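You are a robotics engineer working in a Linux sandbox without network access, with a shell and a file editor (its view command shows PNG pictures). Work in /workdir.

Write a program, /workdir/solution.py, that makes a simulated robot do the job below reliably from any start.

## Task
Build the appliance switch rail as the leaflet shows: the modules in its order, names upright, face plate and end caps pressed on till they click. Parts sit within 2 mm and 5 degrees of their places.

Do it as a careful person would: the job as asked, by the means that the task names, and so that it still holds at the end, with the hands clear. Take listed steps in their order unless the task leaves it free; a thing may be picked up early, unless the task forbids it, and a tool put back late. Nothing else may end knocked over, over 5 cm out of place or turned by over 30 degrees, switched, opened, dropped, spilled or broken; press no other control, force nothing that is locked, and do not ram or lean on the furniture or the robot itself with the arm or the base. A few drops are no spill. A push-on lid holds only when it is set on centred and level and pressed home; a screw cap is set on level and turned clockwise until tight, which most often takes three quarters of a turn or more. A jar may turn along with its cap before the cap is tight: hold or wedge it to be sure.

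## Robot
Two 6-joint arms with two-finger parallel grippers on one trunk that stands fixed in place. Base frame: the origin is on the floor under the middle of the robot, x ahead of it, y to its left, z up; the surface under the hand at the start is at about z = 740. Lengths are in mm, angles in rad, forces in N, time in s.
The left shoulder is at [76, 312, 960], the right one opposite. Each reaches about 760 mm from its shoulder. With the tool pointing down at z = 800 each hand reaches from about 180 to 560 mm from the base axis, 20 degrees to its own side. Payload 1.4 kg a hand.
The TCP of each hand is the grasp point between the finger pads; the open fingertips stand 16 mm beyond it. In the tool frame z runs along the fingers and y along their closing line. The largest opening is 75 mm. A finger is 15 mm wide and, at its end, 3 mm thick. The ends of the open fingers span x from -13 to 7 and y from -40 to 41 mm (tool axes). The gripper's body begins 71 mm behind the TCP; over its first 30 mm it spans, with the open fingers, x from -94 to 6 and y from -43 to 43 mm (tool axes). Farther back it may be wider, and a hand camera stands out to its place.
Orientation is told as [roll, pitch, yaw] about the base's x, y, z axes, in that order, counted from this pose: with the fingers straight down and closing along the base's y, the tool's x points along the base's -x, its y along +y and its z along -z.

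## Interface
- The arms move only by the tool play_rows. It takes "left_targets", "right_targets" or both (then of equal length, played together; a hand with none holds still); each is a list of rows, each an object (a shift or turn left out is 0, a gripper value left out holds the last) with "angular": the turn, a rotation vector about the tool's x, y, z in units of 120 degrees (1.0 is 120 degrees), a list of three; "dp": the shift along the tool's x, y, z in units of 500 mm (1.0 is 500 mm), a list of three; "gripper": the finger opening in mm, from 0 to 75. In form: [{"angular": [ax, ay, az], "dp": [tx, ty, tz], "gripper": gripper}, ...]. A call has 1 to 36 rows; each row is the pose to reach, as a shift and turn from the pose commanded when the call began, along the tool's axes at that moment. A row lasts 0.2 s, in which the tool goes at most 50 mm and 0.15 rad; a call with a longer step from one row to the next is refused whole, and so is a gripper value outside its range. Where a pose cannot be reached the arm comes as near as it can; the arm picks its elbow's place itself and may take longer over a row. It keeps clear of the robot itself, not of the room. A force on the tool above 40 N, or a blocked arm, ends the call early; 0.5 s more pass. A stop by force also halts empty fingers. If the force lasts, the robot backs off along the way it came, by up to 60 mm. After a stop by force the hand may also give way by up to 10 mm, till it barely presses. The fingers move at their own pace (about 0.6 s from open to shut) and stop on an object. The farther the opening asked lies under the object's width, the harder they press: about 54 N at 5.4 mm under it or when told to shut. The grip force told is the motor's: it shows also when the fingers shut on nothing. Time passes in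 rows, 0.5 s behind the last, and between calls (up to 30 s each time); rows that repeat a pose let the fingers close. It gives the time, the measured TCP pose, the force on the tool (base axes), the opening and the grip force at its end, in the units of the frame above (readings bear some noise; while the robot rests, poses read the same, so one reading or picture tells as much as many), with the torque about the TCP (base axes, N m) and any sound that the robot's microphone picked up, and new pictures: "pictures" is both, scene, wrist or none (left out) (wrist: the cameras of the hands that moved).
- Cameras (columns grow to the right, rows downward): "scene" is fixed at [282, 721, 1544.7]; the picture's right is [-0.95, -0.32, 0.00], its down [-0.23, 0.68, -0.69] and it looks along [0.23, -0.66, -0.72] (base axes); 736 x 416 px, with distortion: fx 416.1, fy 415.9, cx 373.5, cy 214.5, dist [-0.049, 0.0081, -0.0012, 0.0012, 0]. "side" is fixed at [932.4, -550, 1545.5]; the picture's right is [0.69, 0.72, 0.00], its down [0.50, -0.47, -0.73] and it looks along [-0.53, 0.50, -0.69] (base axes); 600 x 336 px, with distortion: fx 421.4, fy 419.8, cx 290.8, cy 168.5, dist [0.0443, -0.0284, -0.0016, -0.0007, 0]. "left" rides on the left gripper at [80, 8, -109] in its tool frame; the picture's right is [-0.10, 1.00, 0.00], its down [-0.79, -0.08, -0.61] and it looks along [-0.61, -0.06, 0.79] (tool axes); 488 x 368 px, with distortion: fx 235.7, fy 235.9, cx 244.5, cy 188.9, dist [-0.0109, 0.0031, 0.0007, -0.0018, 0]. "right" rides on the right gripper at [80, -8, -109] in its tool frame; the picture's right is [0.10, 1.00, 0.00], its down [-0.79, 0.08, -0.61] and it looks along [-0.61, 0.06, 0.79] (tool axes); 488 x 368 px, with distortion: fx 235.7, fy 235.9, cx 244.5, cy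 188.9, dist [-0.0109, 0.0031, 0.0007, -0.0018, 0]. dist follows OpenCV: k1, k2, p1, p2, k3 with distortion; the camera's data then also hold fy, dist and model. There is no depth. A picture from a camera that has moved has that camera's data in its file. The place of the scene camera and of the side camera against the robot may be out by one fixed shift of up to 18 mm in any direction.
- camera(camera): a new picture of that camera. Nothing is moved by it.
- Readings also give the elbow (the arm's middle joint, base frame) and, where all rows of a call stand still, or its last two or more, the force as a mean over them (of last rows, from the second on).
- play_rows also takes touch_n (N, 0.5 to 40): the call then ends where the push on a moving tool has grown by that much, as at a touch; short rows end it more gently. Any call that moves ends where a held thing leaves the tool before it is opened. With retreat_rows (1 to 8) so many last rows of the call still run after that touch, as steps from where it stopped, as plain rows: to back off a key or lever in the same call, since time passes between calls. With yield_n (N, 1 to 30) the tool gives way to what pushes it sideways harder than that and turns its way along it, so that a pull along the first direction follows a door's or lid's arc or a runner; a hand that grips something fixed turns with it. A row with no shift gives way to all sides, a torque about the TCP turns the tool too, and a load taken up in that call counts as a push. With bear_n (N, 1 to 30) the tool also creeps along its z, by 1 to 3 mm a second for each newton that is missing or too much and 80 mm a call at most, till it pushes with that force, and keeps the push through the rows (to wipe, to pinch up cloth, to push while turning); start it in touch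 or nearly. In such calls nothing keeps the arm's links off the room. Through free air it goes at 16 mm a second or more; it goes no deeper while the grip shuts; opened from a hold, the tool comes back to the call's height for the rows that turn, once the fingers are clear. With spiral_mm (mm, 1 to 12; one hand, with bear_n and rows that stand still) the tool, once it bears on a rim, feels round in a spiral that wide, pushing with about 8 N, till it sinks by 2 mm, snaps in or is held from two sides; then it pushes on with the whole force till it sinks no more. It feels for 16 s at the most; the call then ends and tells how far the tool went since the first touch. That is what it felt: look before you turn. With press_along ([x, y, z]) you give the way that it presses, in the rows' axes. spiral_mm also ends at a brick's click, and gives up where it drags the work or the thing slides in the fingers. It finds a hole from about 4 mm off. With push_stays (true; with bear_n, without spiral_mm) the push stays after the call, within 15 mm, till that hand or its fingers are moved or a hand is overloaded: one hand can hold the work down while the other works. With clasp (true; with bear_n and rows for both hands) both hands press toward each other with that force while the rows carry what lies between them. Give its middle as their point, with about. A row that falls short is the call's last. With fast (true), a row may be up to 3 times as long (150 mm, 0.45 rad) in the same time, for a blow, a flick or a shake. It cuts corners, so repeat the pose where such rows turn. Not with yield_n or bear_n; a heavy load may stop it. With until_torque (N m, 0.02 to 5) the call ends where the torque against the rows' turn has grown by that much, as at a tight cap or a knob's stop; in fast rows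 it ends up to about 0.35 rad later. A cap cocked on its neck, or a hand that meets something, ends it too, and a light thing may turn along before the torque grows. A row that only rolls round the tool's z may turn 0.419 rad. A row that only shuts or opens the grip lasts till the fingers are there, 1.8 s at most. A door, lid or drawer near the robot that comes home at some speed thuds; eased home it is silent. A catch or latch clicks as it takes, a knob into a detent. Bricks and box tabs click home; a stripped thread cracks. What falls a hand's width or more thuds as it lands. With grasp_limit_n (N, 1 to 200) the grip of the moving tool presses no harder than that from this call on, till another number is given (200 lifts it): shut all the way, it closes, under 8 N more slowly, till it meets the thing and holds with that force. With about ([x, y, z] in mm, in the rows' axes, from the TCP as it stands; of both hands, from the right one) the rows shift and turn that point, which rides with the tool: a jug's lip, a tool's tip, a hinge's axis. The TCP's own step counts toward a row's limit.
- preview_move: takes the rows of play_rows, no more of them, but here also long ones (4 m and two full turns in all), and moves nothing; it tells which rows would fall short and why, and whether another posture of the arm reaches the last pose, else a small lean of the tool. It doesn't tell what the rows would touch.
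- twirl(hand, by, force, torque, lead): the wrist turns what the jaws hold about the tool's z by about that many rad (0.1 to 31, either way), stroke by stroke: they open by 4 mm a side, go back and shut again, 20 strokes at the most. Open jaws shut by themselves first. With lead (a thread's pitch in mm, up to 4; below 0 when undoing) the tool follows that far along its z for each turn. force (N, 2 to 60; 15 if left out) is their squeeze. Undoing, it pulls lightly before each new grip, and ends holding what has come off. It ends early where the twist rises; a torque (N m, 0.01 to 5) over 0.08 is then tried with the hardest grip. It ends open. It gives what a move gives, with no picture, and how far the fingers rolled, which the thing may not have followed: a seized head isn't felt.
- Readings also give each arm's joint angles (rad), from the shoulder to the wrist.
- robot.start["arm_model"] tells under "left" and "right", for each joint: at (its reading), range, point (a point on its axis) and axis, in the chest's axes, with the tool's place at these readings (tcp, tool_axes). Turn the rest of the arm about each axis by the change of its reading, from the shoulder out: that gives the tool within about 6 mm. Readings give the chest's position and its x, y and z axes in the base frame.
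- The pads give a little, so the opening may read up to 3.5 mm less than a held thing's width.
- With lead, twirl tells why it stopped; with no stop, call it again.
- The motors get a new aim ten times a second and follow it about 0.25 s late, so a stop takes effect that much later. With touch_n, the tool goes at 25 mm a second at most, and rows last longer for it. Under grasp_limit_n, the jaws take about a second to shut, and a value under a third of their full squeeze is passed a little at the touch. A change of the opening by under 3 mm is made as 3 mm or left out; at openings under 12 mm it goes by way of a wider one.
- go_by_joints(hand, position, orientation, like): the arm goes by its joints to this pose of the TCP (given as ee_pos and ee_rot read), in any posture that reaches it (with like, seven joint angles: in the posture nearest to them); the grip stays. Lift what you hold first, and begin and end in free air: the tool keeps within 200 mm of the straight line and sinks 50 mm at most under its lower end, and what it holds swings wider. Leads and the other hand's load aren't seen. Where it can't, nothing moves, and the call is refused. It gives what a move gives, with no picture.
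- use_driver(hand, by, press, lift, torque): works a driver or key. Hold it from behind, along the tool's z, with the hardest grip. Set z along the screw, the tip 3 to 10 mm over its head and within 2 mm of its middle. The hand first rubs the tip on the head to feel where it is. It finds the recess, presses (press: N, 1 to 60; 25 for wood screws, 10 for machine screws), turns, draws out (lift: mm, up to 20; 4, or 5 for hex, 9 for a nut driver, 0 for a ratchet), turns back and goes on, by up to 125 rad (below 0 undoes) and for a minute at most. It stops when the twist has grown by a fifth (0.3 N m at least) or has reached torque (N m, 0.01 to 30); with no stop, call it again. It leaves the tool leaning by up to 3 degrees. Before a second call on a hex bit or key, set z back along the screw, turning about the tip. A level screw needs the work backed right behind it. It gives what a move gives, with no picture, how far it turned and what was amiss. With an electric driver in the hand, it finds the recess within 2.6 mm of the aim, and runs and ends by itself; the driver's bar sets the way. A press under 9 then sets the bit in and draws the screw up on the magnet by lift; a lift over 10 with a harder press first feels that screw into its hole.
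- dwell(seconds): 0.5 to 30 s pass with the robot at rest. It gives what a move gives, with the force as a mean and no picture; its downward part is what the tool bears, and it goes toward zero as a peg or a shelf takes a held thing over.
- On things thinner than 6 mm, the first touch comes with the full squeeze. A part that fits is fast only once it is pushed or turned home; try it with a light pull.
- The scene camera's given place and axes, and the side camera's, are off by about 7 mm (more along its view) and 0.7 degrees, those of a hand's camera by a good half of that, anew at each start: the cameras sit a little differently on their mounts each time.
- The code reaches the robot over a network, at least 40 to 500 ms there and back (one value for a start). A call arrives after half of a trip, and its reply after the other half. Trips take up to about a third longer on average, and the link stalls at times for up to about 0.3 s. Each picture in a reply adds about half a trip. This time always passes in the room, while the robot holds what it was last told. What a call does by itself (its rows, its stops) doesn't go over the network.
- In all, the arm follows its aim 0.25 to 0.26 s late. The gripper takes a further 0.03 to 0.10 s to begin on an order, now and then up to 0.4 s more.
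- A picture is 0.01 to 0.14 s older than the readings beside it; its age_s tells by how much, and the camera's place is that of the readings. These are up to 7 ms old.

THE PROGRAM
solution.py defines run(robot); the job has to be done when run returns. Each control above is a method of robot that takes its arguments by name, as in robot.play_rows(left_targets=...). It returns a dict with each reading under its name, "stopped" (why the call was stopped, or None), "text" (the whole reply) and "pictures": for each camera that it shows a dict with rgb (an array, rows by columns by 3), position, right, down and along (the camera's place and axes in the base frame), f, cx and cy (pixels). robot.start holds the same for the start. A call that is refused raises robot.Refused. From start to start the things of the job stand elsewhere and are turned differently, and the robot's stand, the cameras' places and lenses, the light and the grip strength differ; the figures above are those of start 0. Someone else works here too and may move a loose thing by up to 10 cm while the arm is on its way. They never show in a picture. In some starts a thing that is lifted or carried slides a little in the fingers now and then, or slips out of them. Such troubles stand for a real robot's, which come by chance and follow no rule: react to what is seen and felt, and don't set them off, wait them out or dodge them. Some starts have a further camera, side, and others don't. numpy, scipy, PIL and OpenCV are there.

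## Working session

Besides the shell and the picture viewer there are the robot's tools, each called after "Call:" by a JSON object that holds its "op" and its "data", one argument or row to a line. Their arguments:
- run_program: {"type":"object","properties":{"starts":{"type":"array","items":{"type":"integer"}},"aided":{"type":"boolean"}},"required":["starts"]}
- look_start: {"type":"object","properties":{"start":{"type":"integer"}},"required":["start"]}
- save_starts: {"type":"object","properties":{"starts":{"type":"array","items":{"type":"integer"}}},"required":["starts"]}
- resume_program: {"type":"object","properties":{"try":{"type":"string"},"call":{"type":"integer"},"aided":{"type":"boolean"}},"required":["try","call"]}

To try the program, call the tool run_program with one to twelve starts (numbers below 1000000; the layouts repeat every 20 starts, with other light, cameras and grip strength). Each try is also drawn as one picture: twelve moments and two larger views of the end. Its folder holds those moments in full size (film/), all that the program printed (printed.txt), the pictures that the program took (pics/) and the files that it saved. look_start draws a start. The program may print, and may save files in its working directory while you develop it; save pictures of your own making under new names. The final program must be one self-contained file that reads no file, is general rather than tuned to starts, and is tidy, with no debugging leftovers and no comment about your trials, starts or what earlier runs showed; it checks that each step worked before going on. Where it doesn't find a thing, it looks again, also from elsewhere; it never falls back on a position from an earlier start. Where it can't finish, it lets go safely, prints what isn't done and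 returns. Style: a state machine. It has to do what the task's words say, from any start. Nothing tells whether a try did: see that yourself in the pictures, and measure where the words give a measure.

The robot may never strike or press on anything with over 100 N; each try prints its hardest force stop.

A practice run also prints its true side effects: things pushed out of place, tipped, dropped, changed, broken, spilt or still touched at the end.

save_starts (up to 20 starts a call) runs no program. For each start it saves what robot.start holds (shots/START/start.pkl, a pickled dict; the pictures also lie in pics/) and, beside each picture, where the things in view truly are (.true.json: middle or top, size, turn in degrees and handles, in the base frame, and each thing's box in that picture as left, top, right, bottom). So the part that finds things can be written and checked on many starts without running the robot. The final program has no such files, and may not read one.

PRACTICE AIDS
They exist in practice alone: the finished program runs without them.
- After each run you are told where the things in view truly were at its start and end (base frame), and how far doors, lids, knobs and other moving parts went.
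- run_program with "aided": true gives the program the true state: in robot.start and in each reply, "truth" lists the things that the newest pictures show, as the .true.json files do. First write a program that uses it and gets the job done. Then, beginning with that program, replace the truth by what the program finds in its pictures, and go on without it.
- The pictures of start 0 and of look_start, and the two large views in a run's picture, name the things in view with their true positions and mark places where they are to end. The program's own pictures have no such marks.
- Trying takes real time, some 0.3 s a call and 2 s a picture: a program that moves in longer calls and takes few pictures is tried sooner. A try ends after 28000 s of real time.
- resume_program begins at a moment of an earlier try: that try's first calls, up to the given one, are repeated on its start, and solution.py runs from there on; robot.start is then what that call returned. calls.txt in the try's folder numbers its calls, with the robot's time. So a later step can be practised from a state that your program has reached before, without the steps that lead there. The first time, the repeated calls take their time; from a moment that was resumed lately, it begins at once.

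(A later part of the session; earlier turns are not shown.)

Call:
{"op": "run_program", "data": {
  "starts": [3020,3021,3022,3023,3024,3025,3026,3027,3028,3029,3030,3031]
}}

```text
start 3020: the program ran to its end; ended at 536 s after 302 calls; force stops 0; side effects: none; picture: runs/048_start3020/film.png
truly, at the start (base frame, mm): module grid middle [571.0, 45.0, 768.0], turned -90.0 degrees; red hob module middle [493.0, -225.0, 774.0], turned -90.0 degrees; white fuse module middle [493.0, 250.0, 774.0], turned -90.0 degrees; blue fridge module middle [568.0, 415.0, 774.0], turned -90.0 degrees; white fuse module middle [493.0, 380.0, 774.0], turned -90.0 degrees; yellow hood module middle [493.0, 315.0, 774.0], turned -90.0 degrees; white fuse module middle [568.0, -325.0, 774.0], turned -90.0 degrees; green washer module middle [493.0, -160.0, 774.0], turned -90.0 degrees; white fuse module middle [493.0, -290.0, 774.0], turned -90.0 degrees; face plate middle [656.0, 45.0, 767.0], turned -90.0 degrees; end cap middle [493.0, 445.0, 766.0], turned -90.0 degrees; end cap middle [493.0, -355.0, 766.0], turned -90.0 degrees; aluminium trough middle [484.0, 56.0, 769.0], turned -90.0 degrees; switch kit board middle [568.0, 45.0, 751.0], turned -90.0 degrees
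truly, at the end (base frame, mm): module grid middle [484.0, 45.0, 786.0], turned -90.0 degrees; red hob module middle [484.0, 144.0, 788.0], turned -90.0 degrees; white fuse module middle [484.0, 60.0, 788.0], turned -90.0 degrees; blue fridge module middle [484.0, 88.0, 788.0], turned -90.0 degrees; white fuse module middle [484.0, 116.0, 788.0], turned -90.0 degrees; yellow hood module middle [484.0, 32.0, 788.0], turned -90.0 degrees; white fuse module middle [484.0, -52.0, 788.0], turned -90.0 degrees; green washer module middle [484.0, -24.0, 788.0], turned -90.0 degrees; white fuse module middle [484.0, 4.0, 788.0], turned -90.0 degrees; face plate middle [484.0, 46.0, 793.0], turned -90.0 degrees; end cap middle [484.0, 184.0, 790.0], turned -89.0 degrees; end cap middle [484.0, -92.0, 790.0], turned -90.0 degrees; aluminium trough middle [484.0, 56.0, 769.0], turned -90.0 degrees; switch kit board middle [568.0, 45.0, 751.0], turned -90.0 degrees
truly, parts that move: laser bracket slides from 0 (shut) to 160 (open) mm: -0 at the start, -0 to -0 on the way, -0 at the end; laser pole crank turns from 0 (shut) to 2880 (open) degrees: -0 at the start, -0 to -0 on the way, -0 at the end
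The rail is built.

start 3021: the program ran to its end; ended at 658 s after 337 calls; force stops 0; side effects: none; picture: runs/048_start3021/film.png
truly, at the start (base frame, mm): module grid middle [571.0, 45.0, 768.0], turned -90.0 degrees; red hob module middle [493.0, -225.0, 774.0], turned -90.0 degrees; white fuse module middle [493.0, 250.0, 774.0], turned -90.0 degrees; blue fridge module middle [568.0, 415.0, 774.0], turned -90.0 degrees; white fuse module middle [493.0, 380.0, 774.0], turned -90.0 degrees; yellow hood module middle [493.0, 315.0, 774.0], turned -90.0 degrees; white fuse module middle [568.0, -325.0, 774.0], turned -90.0 degrees; green washer module middle [493.0, -160.0, 774.0], turned -90.0 degrees; white fuse module middle [493.0, -290.0, 774.0], turned -90.0 degrees; face plate middle [656.0, 45.0, 767.0], turned -90.0 degrees; end cap middle [493.0, 445.0, 766.0], turned -90.0 degrees; end cap middle [493.0, -355.0, 766.0], turned -90.0 degrees; aluminium trough middle [484.0, 56.0, 769.0], turned -90.0 degrees; switch kit board middle [568.0, 45.0, 751.0], turned -90.0 degrees
truly, at the end (base frame, mm): module grid middle [484.0, 46.0, 786.0], turned -90.0 degrees; red hob module middle [483.0, 144.0, 788.0], turned -90.0 degrees; white fuse module middle [484.0, 60.0, 788.0], turned -90.0 degrees; blue fridge module middle [484.0, 88.0, 788.0], turned -90.0 degrees; white fuse module middle [484.0, 116.0, 788.0], turned -90.0 degrees; yellow hood module middle [484.0, 32.0, 788.0], turned -90.0 degrees; white fuse module middle [484.0, -52.0, 788.0], turned -90.0 degrees; green washer module middle [484.0, -24.0, 788.0], turned -90.0 degrees; white fuse module middle [484.0, 4.0, 788.0], turned -90.0 degrees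; face plate middle [484.0, 46.0, 793.0], turned -90.0 degrees; end cap middle [484.0, 184.0, 790.0], turned -90.0 degrees; end cap middle [484.0, -92.0, 790.0], turned -91.0 degrees; aluminium trough middle [484.0, 56.0, 769.0], turned -90.0 degrees; switch kit board middle [568.0, 45.0, 751.0], turned -90.0 degrees
truly, parts that move: laser bracket slides from 0 (shut) to 160 (open) mm: -0 at the start, -0 to -0 on the way, -0 at the end
Setback: the left arm was stopped: stopped in row 5 (left hand): the held thing left the tool; the commanded pose is now the measured one
Setback: the left hand doesn't get into place with the face plate
The rail is built.

start 3022: the program ran to its end; ended at 532 s after 289 calls; force stops 0; side effects: none; picture: runs/048_start3022/film.png
truly, at the start (base frame, mm): module grid middle [571.0, 45.0, 768.0], turned -90.0 degrees; red hob module middle [493.0, -225.0, 774.0], turned -90.0 degrees; white fuse module middle [493.0, 250.0, 774.0], turned -90.0 degrees; blue fridge module middle [568.0, 415.0, 774.0], turned -90.0 degrees; white fuse module middle [493.0, 380.0, 774.0], turned -90.0 degrees; yellow hood module middle [493.0, 315.0, 774.0], turned -90.0 degrees; white fuse module middle [568.0, -325.0, 774.0], turned -90.0 degrees; green washer module middle [493.0, -160.0, 774.0], turned -90.0 degrees; white fuse module middle [493.0, -290.0, 774.0], turned -90.0 degrees; face plate middle [656.0, 45.0, 767.0], turned -90.0 degrees; end cap middle [493.0, 445.0, 766.0], turned -90.0 degrees; end cap middle [493.0, -355.0, 766.0], turned -90.0 degrees
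truly, at the end (base frame, mm): module grid middle [484.0, 44.0, 786.0], turned -90.0 degrees; red hob module middle [484.0, 142.0, 788.0], turned -90.0 degrees; white fuse module middle [484.0, 58.0, 788.0], turned -90.0 degrees; blue fridge module middle [484.0, 86.0, 788.0], turned -90.0 degrees; white fuse module middle [484.0, 114.0, 788.0], turned -90.0 degrees; yellow hood module middle [484.0, 30.0, 788.0], turned -90.0 degrees; white fuse module middle [484.0, -54.0, 788.0], turned -90.0 degrees; green washer module middle [484.0, -26.0, 788.0], turned -90.0 degrees; white fuse module middle [484.0, 2.0, 788.0], turned -90.0 degrees; face plate middle [484.0, 45.0, 793.0], turned -90.0 degrees; end cap middle [484.0, 183.0, 790.0], turned -89.0 degrees; end cap middle [484.0, -93.0, 790.0], turned -90.0 degrees; aluminium trough middle [484.0, 55.0, 769.0], turned -90.0 degrees; switch kit board middle [568.0, 45.0, 751.0], turned -90.0 degrees
truly, parts that move: laser bracket slides from 0 (shut) to 160 (open) mm: -0 at the start, -0 to -0 on the way, -0 at the end; laser pole crank turns from 0 (shut) to 2880 (open) degrees: -0 at the start, -0 to -0 on the way, -0 at the end
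Setback: the left arm was stopped: stopped in row 17 (left hand): the held thing left the tool; the commanded pose is now the measured one
The rail is built.

start 3023: the program ran to its end; ended at 555 s after 330 calls; force stops 0; side effects: none; picture: runs/048_start3023/film.png
truly, at the start (base frame, mm): module grid middle [571.0, 45.0, 768.0], turned -90.0 degrees; red hob module middle [493.0, -225.0, 774.0], turned -90.0 degrees; white fuse module middle [493.0, 250.0, 774.0], turned -90.0 degrees; blue fridge module middle [568.0, 415.0, 774.0], turned -90.0 degrees; white fuse module middle [493.0, 380.0, 774.0], turned -90.0 degrees; yellow hood module middle [493.0, 315.0, 774.0], turned -90.0 degrees; white fuse module middle [568.0, -325.0, 774.0], turned -90.0 degrees; green washer module middle [493.0, -160.0, 774.0], turned -90.0 degrees; white fuse module middle [493.0, -290.0, 774.0], turned -90.0 degrees; face plate middle [656.0, 45.0, 767.0], turned -90.0 degrees; end cap middle [493.0, 445.0, 766.0], turned -90.0 degrees; end cap middle [493.0, -355.0, 766.0], turned -90.0 degrees; aluminium trough middle [484.0, 56.0, 769.0], turned -90.0 degrees; switch kit board middle [568.0, 45.0, 751.0], turned -90.0 degrees
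truly, at the end (base frame, mm): module grid middle [484.0, 44.0, 786.0], turned -90.0 degrees; red hob module middle [483.0, 142.0, 788.0], turned -90.0 degrees; white fuse module middle [484.0, 58.0, 788.0], turned -90.0 degrees; blue fridge module middle [484.0, 86.0, 788.0], turned -90.0 degrees; white fuse module middle [484.0, 114.0, 788.0], turned -90.0 degrees; yellow hood module middle [484.0, 30.0, 788.0], turned -90.0 degrees; white fuse module middle [484.0, -54.0, 788.0], turned -90.0 degrees; green washer module middle [484.0, -26.0, 788.0], turned -90.0 degrees; white fuse module middle [484.0, 2.0, 788.0], turned -90.0 degrees; face plate middle [484.0, 45.0, 793.0], turned -90.0 degrees; end cap middle [483.0, 183.0, 790.0], turned -90.0 degrees; end cap middle [484.0, -93.0, 790.0], turned -90.0 degrees; aluminium trough middle [484.0, 55.0, 769.0], turned -90.0 degrees; switch kit board middle [568.0, 45.0, 751.0], turned -90.0 degrees
truly, parts that move: laser bracket slides from 0 (shut) to 160 (open) mm: -0 at the start, -0 to -0 on the way, -0 at the end; laser pole crank turns from 0 (shut) to 2880 (open) degrees: -0 at the start, -0 to -0 on the way, -0 at the end
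Setback: the face plate didn't go in
The rail is built.

start 3024: the program ran to its end; ended at 530 s after 301 calls; force stops 0; side effects: none; picture: runs/048_start3024/film.png
truly, at the start (base frame, mm): module grid middle [571.0, 45.0, 768.0], turned -90.0 degrees; red hob module middle [493.0, -225.0, 774.0], turned -90.0 degrees; white fuse module middle [493.0, 250.0, 774.0], turned -90.0 degrees; blue fridge module middle [568.0, 415.0, 774.0], turned -90.0 degrees; white fuse module middle [493.0, 380.0, 774.0], turned -90.0 degrees; yellow hood module middle [493.0, 315.0, 774.0], turned -90.0 degrees; white fuse module middle [568.0, -325.0, 774.0], turned -90.0 degrees; green washer module middle [493.0, -160.0, 774.0], turned -90.0 degrees; white fuse module middle [493.0, -290.0, 774.0], turned -90.0 degrees; face plate middle [656.0, 45.0, 767.0], turned -90.0 degrees; end cap middle [493.0, 445.0, 766.0], turned -90.0 degrees; end cap middle [493.0, -355.0, 766.0], turned -90.0 degrees; aluminium trough middle [484.0, 56.0, 769.0], turned -90.0 degrees; switch kit board middle [568.0, 45.0, 751.0], turned -90.0 degrees
truly, at the end (base frame, mm): module grid middle [484.0, 46.0, 786.0], turned -90.0 degrees; red hob module middle [483.0, 144.0, 788.0], turned -90.0 degrees; white fuse module middle [484.0, 60.0, 788.0], turned -90.0 degrees; blue fridge module middle [484.0, 88.0, 788.0], turned -90.0 degrees; white fuse module middle [484.0, 116.0, 788.0], turned -90.0 degrees; yellow hood module middle [484.0, 32.0, 788.0], turned -90.0 degrees; white fuse module middle [484.0, -52.0, 788.0], turned -90.0 degrees; green washer module middle [484.0, -24.0, 788.0], turned -90.0 degrees; white fuse module middle [484.0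, 4.0, 788.0], turned -90.0 degrees; face plate middle [484.0, 45.0, 793.0], turned -90.0 degrees; end cap middle [484.0, 183.0, 790.0], turned -91.0 degrees; end cap middle [484.0, -93.0, 791.0], turned -90.0 degrees; aluminium trough middle [484.0, 56.0, 769.0], turned -90.0 degrees; switch kit board middle [568.0, 45.0, 751.0], turned -90.0 degrees
truly, parts that move: laser bracket slides from 0 (shut) to 160 (open) mm: -0 at the start, -0 to -0 on the way, -0 at the end; laser pole crank turns from 0 (shut) to 2880 (open) degrees: -0 at the start, -0 to -0 on the way, -0 at the end
Setback: the yellow module isn't where it was
The rail is built. Not seen clearly in place: end cap.

start 3025: the program ran to its end; ended at 589 s after 334 calls; force stops 0; side effects: none; picture: runs/048_start3025/film.png
truly, at the start (base frame, mm): module grid middle [571.0, 45.0, 768.0], turned -90.0 degrees; red hob module middle [493.0, -225.0, 774.0], turned -90.0 degrees; white fuse module middle [493.0, 250.0, 774.0], turned -90.0 degrees; blue fridge module middle [568.0, 415.0, 774.0], turned -90.0 degrees; white fuse module middle [493.0, 380.0, 774.0], turned -90.0 degrees; yellow hood module middle [493.0, 315.0, 774.0], turned -90.0 degrees; white fuse module middle [568.0, -325.0, 774.0], turned -90.0 degrees; green washer module middle [493.0, -160.0, 774.0], turned -90.0 degrees; white fuse module middle [493.0, -290.0, 774.0], turned -90.0 degrees; face plate middle [656.0, 45.0, 767.0], turned -90.0 degrees; end cap middle [493.0, 445.0, 766.0], turned -90.0 degrees; end cap middle [493.0, -355.0, 766.0], turned -90.0 degrees; aluminium trough middle [484.0, 56.0, 769.0], turned -90.0 degrees; switch kit board middle [568.0, 45.0, 751.0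], turned -90.0 degrees
truly, at the end (base frame, mm): module grid middle [484.0, 45.0, 786.0], turned -90.0 degrees; red hob module middle [484.0, 143.0, 788.0], turned -90.0 degrees; white fuse module middle [484.0, 115.0, 788.0], turned -90.0 degrees; blue fridge module middle [484.0, 87.0, 788.0], turned -90.0 degrees; white fuse module middle [484.0, 59.0, 788.0], turned -90.0 degrees; yellow hood module middle [484.0, 31.0, 788.0], turned -90.0 degrees; white fuse module middle [484.0, -53.0, 788.0], turned -90.0 degrees; green washer module middle [484.0, -25.0, 788.0], turned -90.0 degrees; white fuse module middle [484.0, 3.0, 788.0], turned -90.0 degrees; face plate middle [484.0, 45.0, 793.0], turned -90.0 degrees; end cap middle [484.0, 183.0, 790.0], turned -89.0 degrees; end cap middle [484.0, -93.0, 790.0], turned -91.0 degrees; aluminium trough middle [484.0, 56.0, 769.0], turned -90.0 degrees; switch kit board middle [568.0, 45.0, 751.0], turned -90.0 degrees
truly, parts that move: laser bracket slides from 0 (shut) to 160 (open) mm: -0 at the start, -0 to -0 on the way, -0 at the end; laser pole crank turns from 0 (shut) to 2880 (open) degrees: -0 at the start, -0 to -0 on the way, -0 at the end
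Setback: the red module isn't where it was
Setback: the left hand doesn't get into place with the face plate
The rail is built.

start 3026: the program ran to its end; ended at 507 s after 292 calls; force stops 0; side effects: none; picture: runs/048_start3026/film.png
truly, at the start (base frame, mm): module grid middle [571.0, 45.0, 768.0], turned -90.0 degrees; red hob module middle [493.0, -225.0, 774.0], turned -90.0 degrees; white fuse module middle [493.0, 250.0, 774.0], turned -90.0 degrees; blue fridge module middle [568.0, 415.0, 774.0], turned -90.0 degrees; white fuse module middle [493.0, 380.0, 774.0], turned -90.0 degrees; yellow hood module middle [493.0, 315.0, 774.0], turned -90.0 degrees; white fuse module middle [568.0, -325.0, 774.0], turned -90.0 degrees; green washer module middle [493.0, -160.0, 774.0], turned -90.0 degrees; white fuse module middle [493.0, -290.0, 774.0], turned -90.0 degrees; face plate middle [656.0, 45.0, 767.0], turned -90.0 degrees; end cap middle [493.0, 445.0, 766.0], turned -90.0 degrees; end cap middle [493.0, -355.0, 766.0], turned -90.0 degrees; aluminium trough middle [484.0, 56.0, 769.0], turned -90.0 degrees; switch kit board middle [568.0, 45.0, 751.0], turned -90.0 degrees
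truly, at the end (base frame, mm): module grid middle [484.0, 44.0, 786.0], turned -90.0 degrees; red hob module middle [484.0, 143.0, 788.0], turned -90.0 degrees; white fuse module middle [484.0, 59.0, 788.0], turned -90.0 degrees; blue fridge module middle [484.0, 87.0, 788.0], turned -90.0 degrees; white fuse module middle [484.0, 115.0, 788.0], turned -90.0 degrees; yellow hood module middle [484.0, 31.0, 788.0], turned -90.0 degrees; white fuse module middle [484.0, -53.0, 788.0], turned -90.0 degrees; green washer module middle [484.0, -25.0, 788.0], turned -90.0 degrees; white fuse module middle [484.0, 3.0, 788.0], turned -90.0 degrees; face plate middle [484.0, 45.0, 793.0], turned -90.0 degrees; end cap middle [484.0, 183.0, 790.0], turned -90.0 degrees; end cap middle [484.0, -93.0, 790.0], turned -91.0 degrees; aluminium trough middle [484.0, 55.0, 769.0], turned -90.0 degrees; switch kit board middle [568.0, 45.0, 751.0], turned -90.0 degrees
truly, parts that move: laser bracket slides from 0 (shut) to 160 (open) mm: -0 at the start, -0 to -0 on the way, -0 at the end
The rail is built.

start 3027: the program ran to its end; ended at 564 s after 290 calls; force stops 0; side effects: none; picture: runs/048_start3027/film.png
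truly, at the start (base frame, mm): module grid middle [571.0, 45.0, 768.0], turned -90.0 degrees; red hob module middle [493.0, -225.0, 774.0], turned -90.0 degrees; white fuse module middle [493.0, 250.0, 774.0], turned -90.0 degrees; blue fridge module middle [568.0, 415.0, 774.0], turned -90.0 degrees; white fuse module middle [493.0, 380.0, 774.0], turned -90.0 degrees; yellow hood module middle [493.0, 315.0, 774.0], turned -90.0 degrees; white fuse module middle [568.0, -325.0, 774.0], turned -90.0 degrees; green washer module middle [493.0, -160.0, 774.0], turned -90.0 degrees; white fuse module middle [493.0, -290.0, 774.0], turned -90.0 degrees; face plate middle [656.0, 45.0, 767.0], turned -90.0 degrees; end cap middle [493.0, 445.0, 766.0], turned -90.0 degrees; end cap middle [493.0, -355.0, 766.0], turned -90.0 degrees; aluminium trough middle [484.0, 56.0, 769.0], turned -90.0 degrees; switch kit board middle [568.0, 45.0, 751.0], turned -90.0 degrees
truly, at the end (base frame, mm): module grid middle [484.0, 45.0, 786.0], turned -90.0 degrees; red hob module middle [484.0, 144.0, 788.0], turned -90.0 degrees; white fuse module middle [484.0, 60.0, 788.0], turned -90.0 degrees; blue fridge module middle [484.0, 88.0, 788.0], turned -90.0 degrees; white fuse module middle [484.0, 115.0, 788.0], turned -90.0 degrees; yellow hood module middle [484.0, 32.0, 788.0], turned -90.0 degrees; white fuse module middle [484.0, -52.0, 788.0], turned -90.0 degrees; green washer module middle [484.0, -24.0, 788.0], turned -90.0 degrees; white fuse module middle [484.0, 4.0, 788.0], turned -90.0 degrees; face plate middle [484.0, 45.0, 793.0], turned -90.0 degrees; end cap middle [484.0, 183.0, 790.0], turned -90.0 degrees; end cap middle [484.0, -93.0, 790.0], turned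 -90.0 degrees; aluminium trough middle [484.0, 56.0, 769.0], turned -90.0 degrees; switch kit board middle [568.0, 45.0, 751.0], turned -90.0 degrees
truly, parts that move: laser bracket slides from 0 (shut) to 160 (open) mm: -0 at the start, -0 to -0 on the way, -0 at the end; laser pole crank turns from 0 (shut) to 2880 (open) degrees: -0 at the start, -0 to -0 on the way, -0 at the end
The rail is built.

start 3028: the program ran to its end; ended at 541 s after 325 calls; force stops 0; side effects: none; picture: runs/048_start3028/film.png
truly, at the start (base frame, mm): module grid middle [571.0, 45.0, 768.0], turned -90.0 degrees; red hob module middle [493.0, -225.0, 774.0], turned -90.0 degrees; white fuse module middle [493.0, 250.0, 774.0], turned -90.0 degrees; blue fridge module middle [568.0, 415.0, 774.0], turned -90.0 degrees; white fuse module middle [493.0, 380.0, 774.0], turned -90.0 degrees; yellow hood module middle [493.0, 315.0, 774.0], turned -90.0 degrees; white fuse module middle [568.0, -325.0, 774.0], turned -90.0 degrees; green washer module middle [493.0, -160.0, 774.0], turned -90.0 degrees; white fuse module middle [493.0, -290.0, 774.0], turned -90.0 degrees; face plate middle [656.0, 45.0, 767.0], turned -90.0 degrees; end cap middle [493.0, 445.0, 766.0], turned -90.0 degrees; end cap middle [493.0, -355.0, 766.0], turned -90.0 degrees
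truly, at the end (base frame, mm): module grid middle [484.0, 45.0, 786.0], turned -90.0 degrees; red hob module middle [484.0, 143.0, 788.0], turned -90.0 degrees; white fuse module middle [484.0, 59.0, 788.0], turned -90.0 degrees; blue fridge module middle [484.0, 87.0, 788.0], turned -90.0 degrees; white fuse module middle [484.0, 115.0, 788.0], turned -90.0 degrees; yellow hood module middle [484.0, 31.0, 788.0], turned -90.0 degrees; white fuse module middle [484.0, -53.0, 788.0], turned -90.0 degrees; green washer module middle [484.0, -25.0, 788.0], turned -90.0 degrees; white fuse module middle [484.0, 3.0, 788.0], turned -90.0 degrees; face plate middle [484.0, 45.0, 793.0], turned -90.0 degrees; end cap middle [484.0, 183.0, 790.0], turned -90.0 degrees; end cap middle [484.0, -93.0, 790.0], turned -90.0 degrees; aluminium trough middle [484.0, 56.0, 769.0], turned -90.0 degrees; switch kit board middle [568.0, 45.0, 751.0], turned -90.0 degrees
truly, parts that move: laser bracket slides from 0 (shut) to 160 (open) mm: -0 at the start, -0 to -0 on the way, -0 at the end; laser pole crank turns from 0 (shut) to 2880 (open) degrees: -0 at the start, -0 to -0 on the way, -0 at the end
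Setback: the left arm was stopped: stopped in row 6 (left hand): the held thing left the tool; the commanded pose is now the measured one
The rail is built.

start 3029: the program ran to its end; ended at 680 s after 322 calls; force stops 0; side effects: none; picture: runs/048_start3029/film.png
truly, at the start (base frame, mm): module grid middle [571.0, 45.0, 768.0], turned -90.0 degrees; red hob module middle [493.0, -225.0, 774.0], turned -90.0 degrees; white fuse module middle [493.0, 250.0, 774.0], turned -90.0 degrees; blue fridge module middle [568.0, 415.0, 774.0], turned -90.0 degrees; white fuse module middle [493.0, 380.0, 774.0], turned -90.0 degrees; yellow hood module middle [493.0, 315.0, 774.0], turned -90.0 degrees; white fuse module middle [568.0, -325.0, 774.0], turned -90.0 degrees; green washer module middle [493.0, -160.0, 774.0], turned -90.0 degrees; white fuse module middle [493.0, -290.0, 774.0], turned -90.0 degrees; face plate middle [656.0, 45.0, 767.0], turned -90.0 degrees; end cap middle [493.0, 445.0, 766.0], turned -90.0 degrees; end cap middle [493.0, -355.0, 766.0], turned -90.0 degrees; aluminium trough middle [484.0, 56.0, 769.0], turned -90.0 degrees; switch kit board middle [568.0, 45.0, 751.0], turned -90.0 degrees
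truly, at the end (base frame, mm): module grid middle [484.0, 44.0, 786.0], turned -90.0 degrees; red hob module middle [483.0, 143.0, 788.0], turned -90.0 degrees; white fuse module middle [483.0, 59.0, 788.0], turned -90.0 degrees; blue fridge module middle [483.0, 87.0, 788.0], turned -90.0 degrees; white fuse module middle [483.0, 115.0, 788.0], turned -90.0 degrees; yellow hood module middle [483.0, 31.0, 788.0], turned -90.0 degrees; white fuse module middle [483.0, -53.0, 788.0], turned -90.0 degrees; green washer module middle [483.0, -25.0, 788.0], turned -90.0 degrees; white fuse module middle [483.0, 3.0, 788.0], turned -90.0 degrees; face plate middle [484.0, 44.0, 793.0], turned -90.0 degrees; end cap middle [483.0, 182.0, 790.0], turned -90.0 degrees; end cap middle [484.0, -94.0, 790.0], turned -91.0 degrees; aluminium trough middle [484.0, 55.0, 769.0], turned -90.0 degrees; switch kit board middle [568.0, 45.0, 751.0], turned -90.0 degrees
truly, parts that move: laser bracket slides from 0 (shut) to 160 (open) mm: -0 at the start, -0 to -0 on the way, -0 at the end; laser pole crank turns from 0 (shut) to 2880 (open) degrees: -0 at the start, -0 to -0 on the way, -0 at the end
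Setback: the red module isn't where it was
The rail is built.

start 3030: the program ran to its end; ended at 508 s after 298 calls; force stops 0; side effects: none; picture: runs/048_start3030/film.png
truly, at the start (base frame, mm): module grid middle [571.0, 45.0, 768.0], turned -90.0 degrees; red hob module middle [493.0, -225.0, 774.0], turned -90.0 degrees; white fuse module middle [493.0, 250.0, 774.0], turned -90.0 degrees; blue fridge module middle [568.0, 415.0, 774.0], turned -90.0 degrees; white fuse module middle [493.0, 380.0, 774.0], turned -90.0 degrees; yellow hood module middle [493.0, 315.0, 774.0], turned -90.0 degrees; white fuse module middle [568.0, -325.0, 774.0], turned -90.0 degrees; green washer module middle [493.0, -160.0, 774.0], turned -90.0 degrees; white fuse module middle [493.0, -290.0, 774.0], turned -90.0 degrees; face plate middle [656.0, 45.0, 767.0], turned -90.0 degrees; end cap middle [493.0, 445.0, 766.0], turned -90.0 degrees; end cap middle [493.0, -355.0, 766.0], turned -90.0 degrees; aluminium trough middle [484.0, 56.0, 769.0], turned -90.0 degrees; switch kit board middle [568.0, 45.0, 751.0], turned -90.0 degrees
truly, at the end (base frame, mm): module grid middle [484.0, 45.0, 786.0], turned -90.0 degrees; red hob module middle [484.0, 143.0, 788.0], turned -90.0 degrees; white fuse module middle [483.0, 59.0, 788.0], turned -90.0 degrees; blue fridge module middle [483.0, 87.0, 788.0], turned -90.0 degrees; white fuse module middle [484.0, 115.0, 788.0], turned -90.0 degrees; yellow hood module middle [483.0, 31.0, 788.0], turned -90.0 degrees; white fuse module middle [483.0, -53.0, 788.0], turned -90.0 degrees; green washer module middle [483.0, -25.0, 788.0], turned -90.0 degrees; white fuse module middle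 [483.0, 3.0, 788.0], turned -90.0 degrees; face plate middle [483.0, 45.0, 793.0], turned -90.0 degrees; end cap middle [483.0, 183.0, 791.0], turned -90.0 degrees; end cap middle [483.0, -93.0, 791.0], turned -90.0 degrees; aluminium trough middle [483.0, 56.0, 769.0], turned -90.0 degrees; switch kit board middle [568.0, 45.0, 751.0], turned -90.0 degrees
truly, parts that move: laser bracket slides from 0 (shut) to 160 (open) mm: -0 at the start, -0 to -0 on the way, -0 at the end; laser pole crank turns from 0 (shut) to 2880 (open) degrees: -0 at the start, -0 to -0 on the way, -0 at the end
The rail is built. Not seen clearly in place: end cap.

start 3031: the program ran to its end; ended at 546 s after 304 calls; force stops 0; side effects: none; picture: runs/048_start3031/film.png
truly, at the start (base frame, mm): module grid middle [571.0, 45.0, 768.0], turned -90.0 degrees; red hob module middle [493.0, -225.0, 774.0], turned -90.0 degrees; white fuse module middle [493.0, 250.0, 774.0], turned -90.0 degrees; blue fridge module middle [568.0, 415.0, 774.0], turned -90.0 degrees; white fuse module middle [493.0, 380.0, 774.0], turned -90.0 degrees; yellow hood module middle [493.0, 315.0, 774.0], turned -90.0 degrees; white fuse module middle [568.0, -325.0, 774.0], turned -90.0 degrees; green washer module middle [493.0, -160.0, 774.0], turned -90.0 degrees; white fuse module middle [493.0, -290.0, 774.0], turned -90.0 degrees; face plate middle [656.0, 45.0, 767.0], turned -90.0 degrees; end cap middle [493.0, 445.0, 766.0], turned -90.0 degrees; end cap middle [493.0, -355.0, 766.0], turned -90.0 degrees; aluminium trough middle [484.0, 56.0, 769.0], turned -90.0 degrees; switch kit board middle [568.0, 45.0, 751.0], turned -90.0 degrees
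truly, at the end (base frame, mm): module grid middle [484.0, 45.0, 786.0], turned -90.0 degrees; red hob module middle [484.0, 143.0, 788.0], turned -90.0 degrees; white fuse module middle [484.0, 115.0, 788.0], turned -90.0 degrees; blue fridge module middle [484.0, 87.0, 788.0], turned -90.0 degrees; white fuse module middle [484.0, 59.0, 788.0], turned -90.0 degrees; yellow hood module middle [483.0, 31.0, 788.0], turned -90.0 degrees; white fuse module middle [483.0, -53.0, 788.0], turned -90.0 degrees; green washer module middle [483.0, -25.0, 788.0], turned -90.0 degrees; white fuse module middle [483.0, 3.0, 788.0], turned -90.0 degrees; face plate middle [484.0, 45.0, 793.0], turned -90.0 degrees; end cap middle [484.0, 183.0, 790.0], turned -91.0 degrees; end cap middle [484.0, -93.0, 790.0], turned -90.0 degrees; aluminium trough middle [484.0, 56.0, 769.0], turned -90.0 degrees; switch kit board middle [568.0, 45.0, 751.0], turned -90.0 degrees
truly, parts that move: laser bracket slides from 0 (shut) to 160 (open) mm: -0 at the start, -0 to -0 on the way, -0 at the end; laser pole crank turns from 0 (shut) to 2880 (open) degrees: -0 at the start, -0 to -0 on the way, -0 at the end
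Setback: the fuse isn't where it was
The rail is built.
```

```bash
cd /workdir && ls runs/048_start3030/film | tail -4 && python - <<'E'
import glob,cv2,numpy as np
l=[]
for r in('3024','3030'):
    f=sorted(glob.glob(f'runs/048_start{r}/pics/*.png'),key=lambda f:int(f.split('/')[-1].split('_')[0]))
    l.append(np.hstack([cv2.resize(cv2.rotate(cv2.imread(x),cv2.ROTATE_180),None,fx=1.5,fy=1.5)[130:] for x in f[-2:]]))
cv2.imwrite('tmp/f.jpg',np.vstack(l))
E
```

```text
08_280s.png
09_332s.png
10_414s.png
11_508s.png
```

View /workdir/tmp/f.jpg

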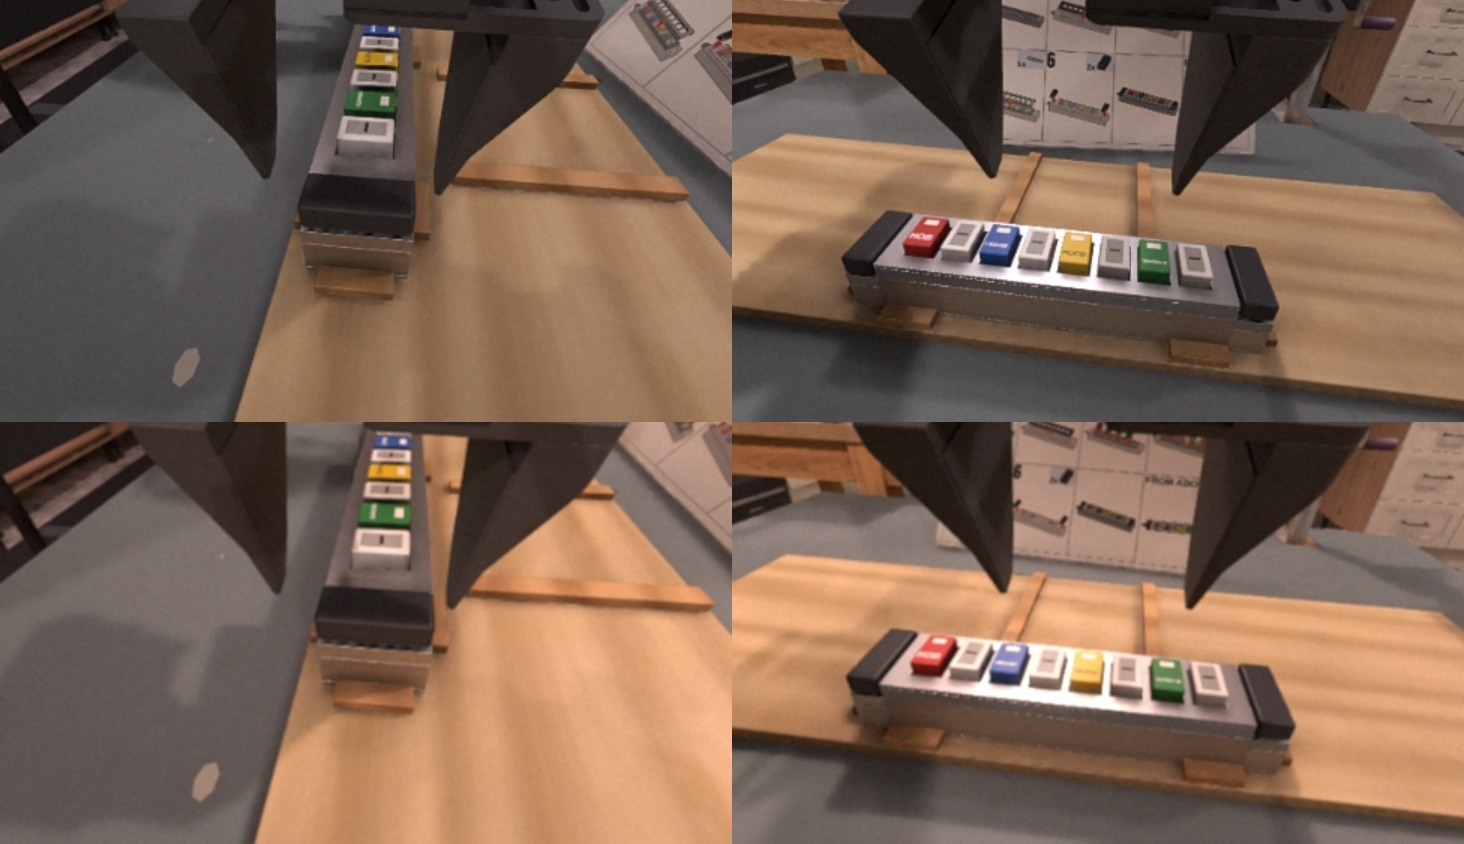

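```bash
cd /workdir && cmp solution.py final_v2.py && echo same && wc -l solution.py && grep -n "open(\|imwrite\|pickle\|truth\|\.save(" solution.py | head; ls; cat ok.py
```

```text
same
1828 solution.py
__pycache__
a1.py
a2.py
a3.py
ak1.py
ak2.py
ak3.py
ak4.py
ak5.py
build.sh
c1.py
c2.py
c3.py
c4.py
ck1.py
ck2.py
ck3.py
ck4.py
dev.py
dev_solution.py
devlib.py
dl.sh
drop_solution.py
drop_solution2.py
droplib.py
dv.py
dv2.py
e50.py
ed.py
f1.py
f2.py
final_v1.py
final_v2.py
g1.py
g2.py
g3.py
g4.py
g5.py
id1.py
id2.py
kin.py
lf1.py
lf10.py
lf11.py
lf2.py
lf3.py
lf4.py
lf5.py
lf6.py
lf7.py
lf8.py
lf9.py
lg.sh
mc1.py
mkev.py
mklf.py
mksv.py
mont.py
ms1.py
mv1.py
ok.py
pics
r1.py
rail.py
refil.py
rep.py
rfall.sh
rot.py
runs
shots
sl.py
snd.sh
so.py
solution.py
src
src_v1
src_v2
start0
summ.py
surv.py
sv1.py
sv2.py
sv3.py
sv4.py
sv5.py
sv6.py
sv7.py
t1.py
t10.py
t11.py
t12.py
t13.py
t2.py
t3.py
t4.py
t5.py
t6.py
t7.py
t8.py
t9.py
tk1.py
tk2.py
tk3.py
tmp
trk.py
v
wb0.py
wb1.py
wb2.py
wb3.py
wb4.py
wm.py
import sys,glob
for d in sorted(glob.glob('runs/%s_*'%sys.argv[1])):
    print(d[5:],' | '.join(l.replace('Setback: ','').replace('; the commanded pose is now the measured one','')[:90] for l in open(d+'/printed.txt').read().strip().split('\n')))
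```

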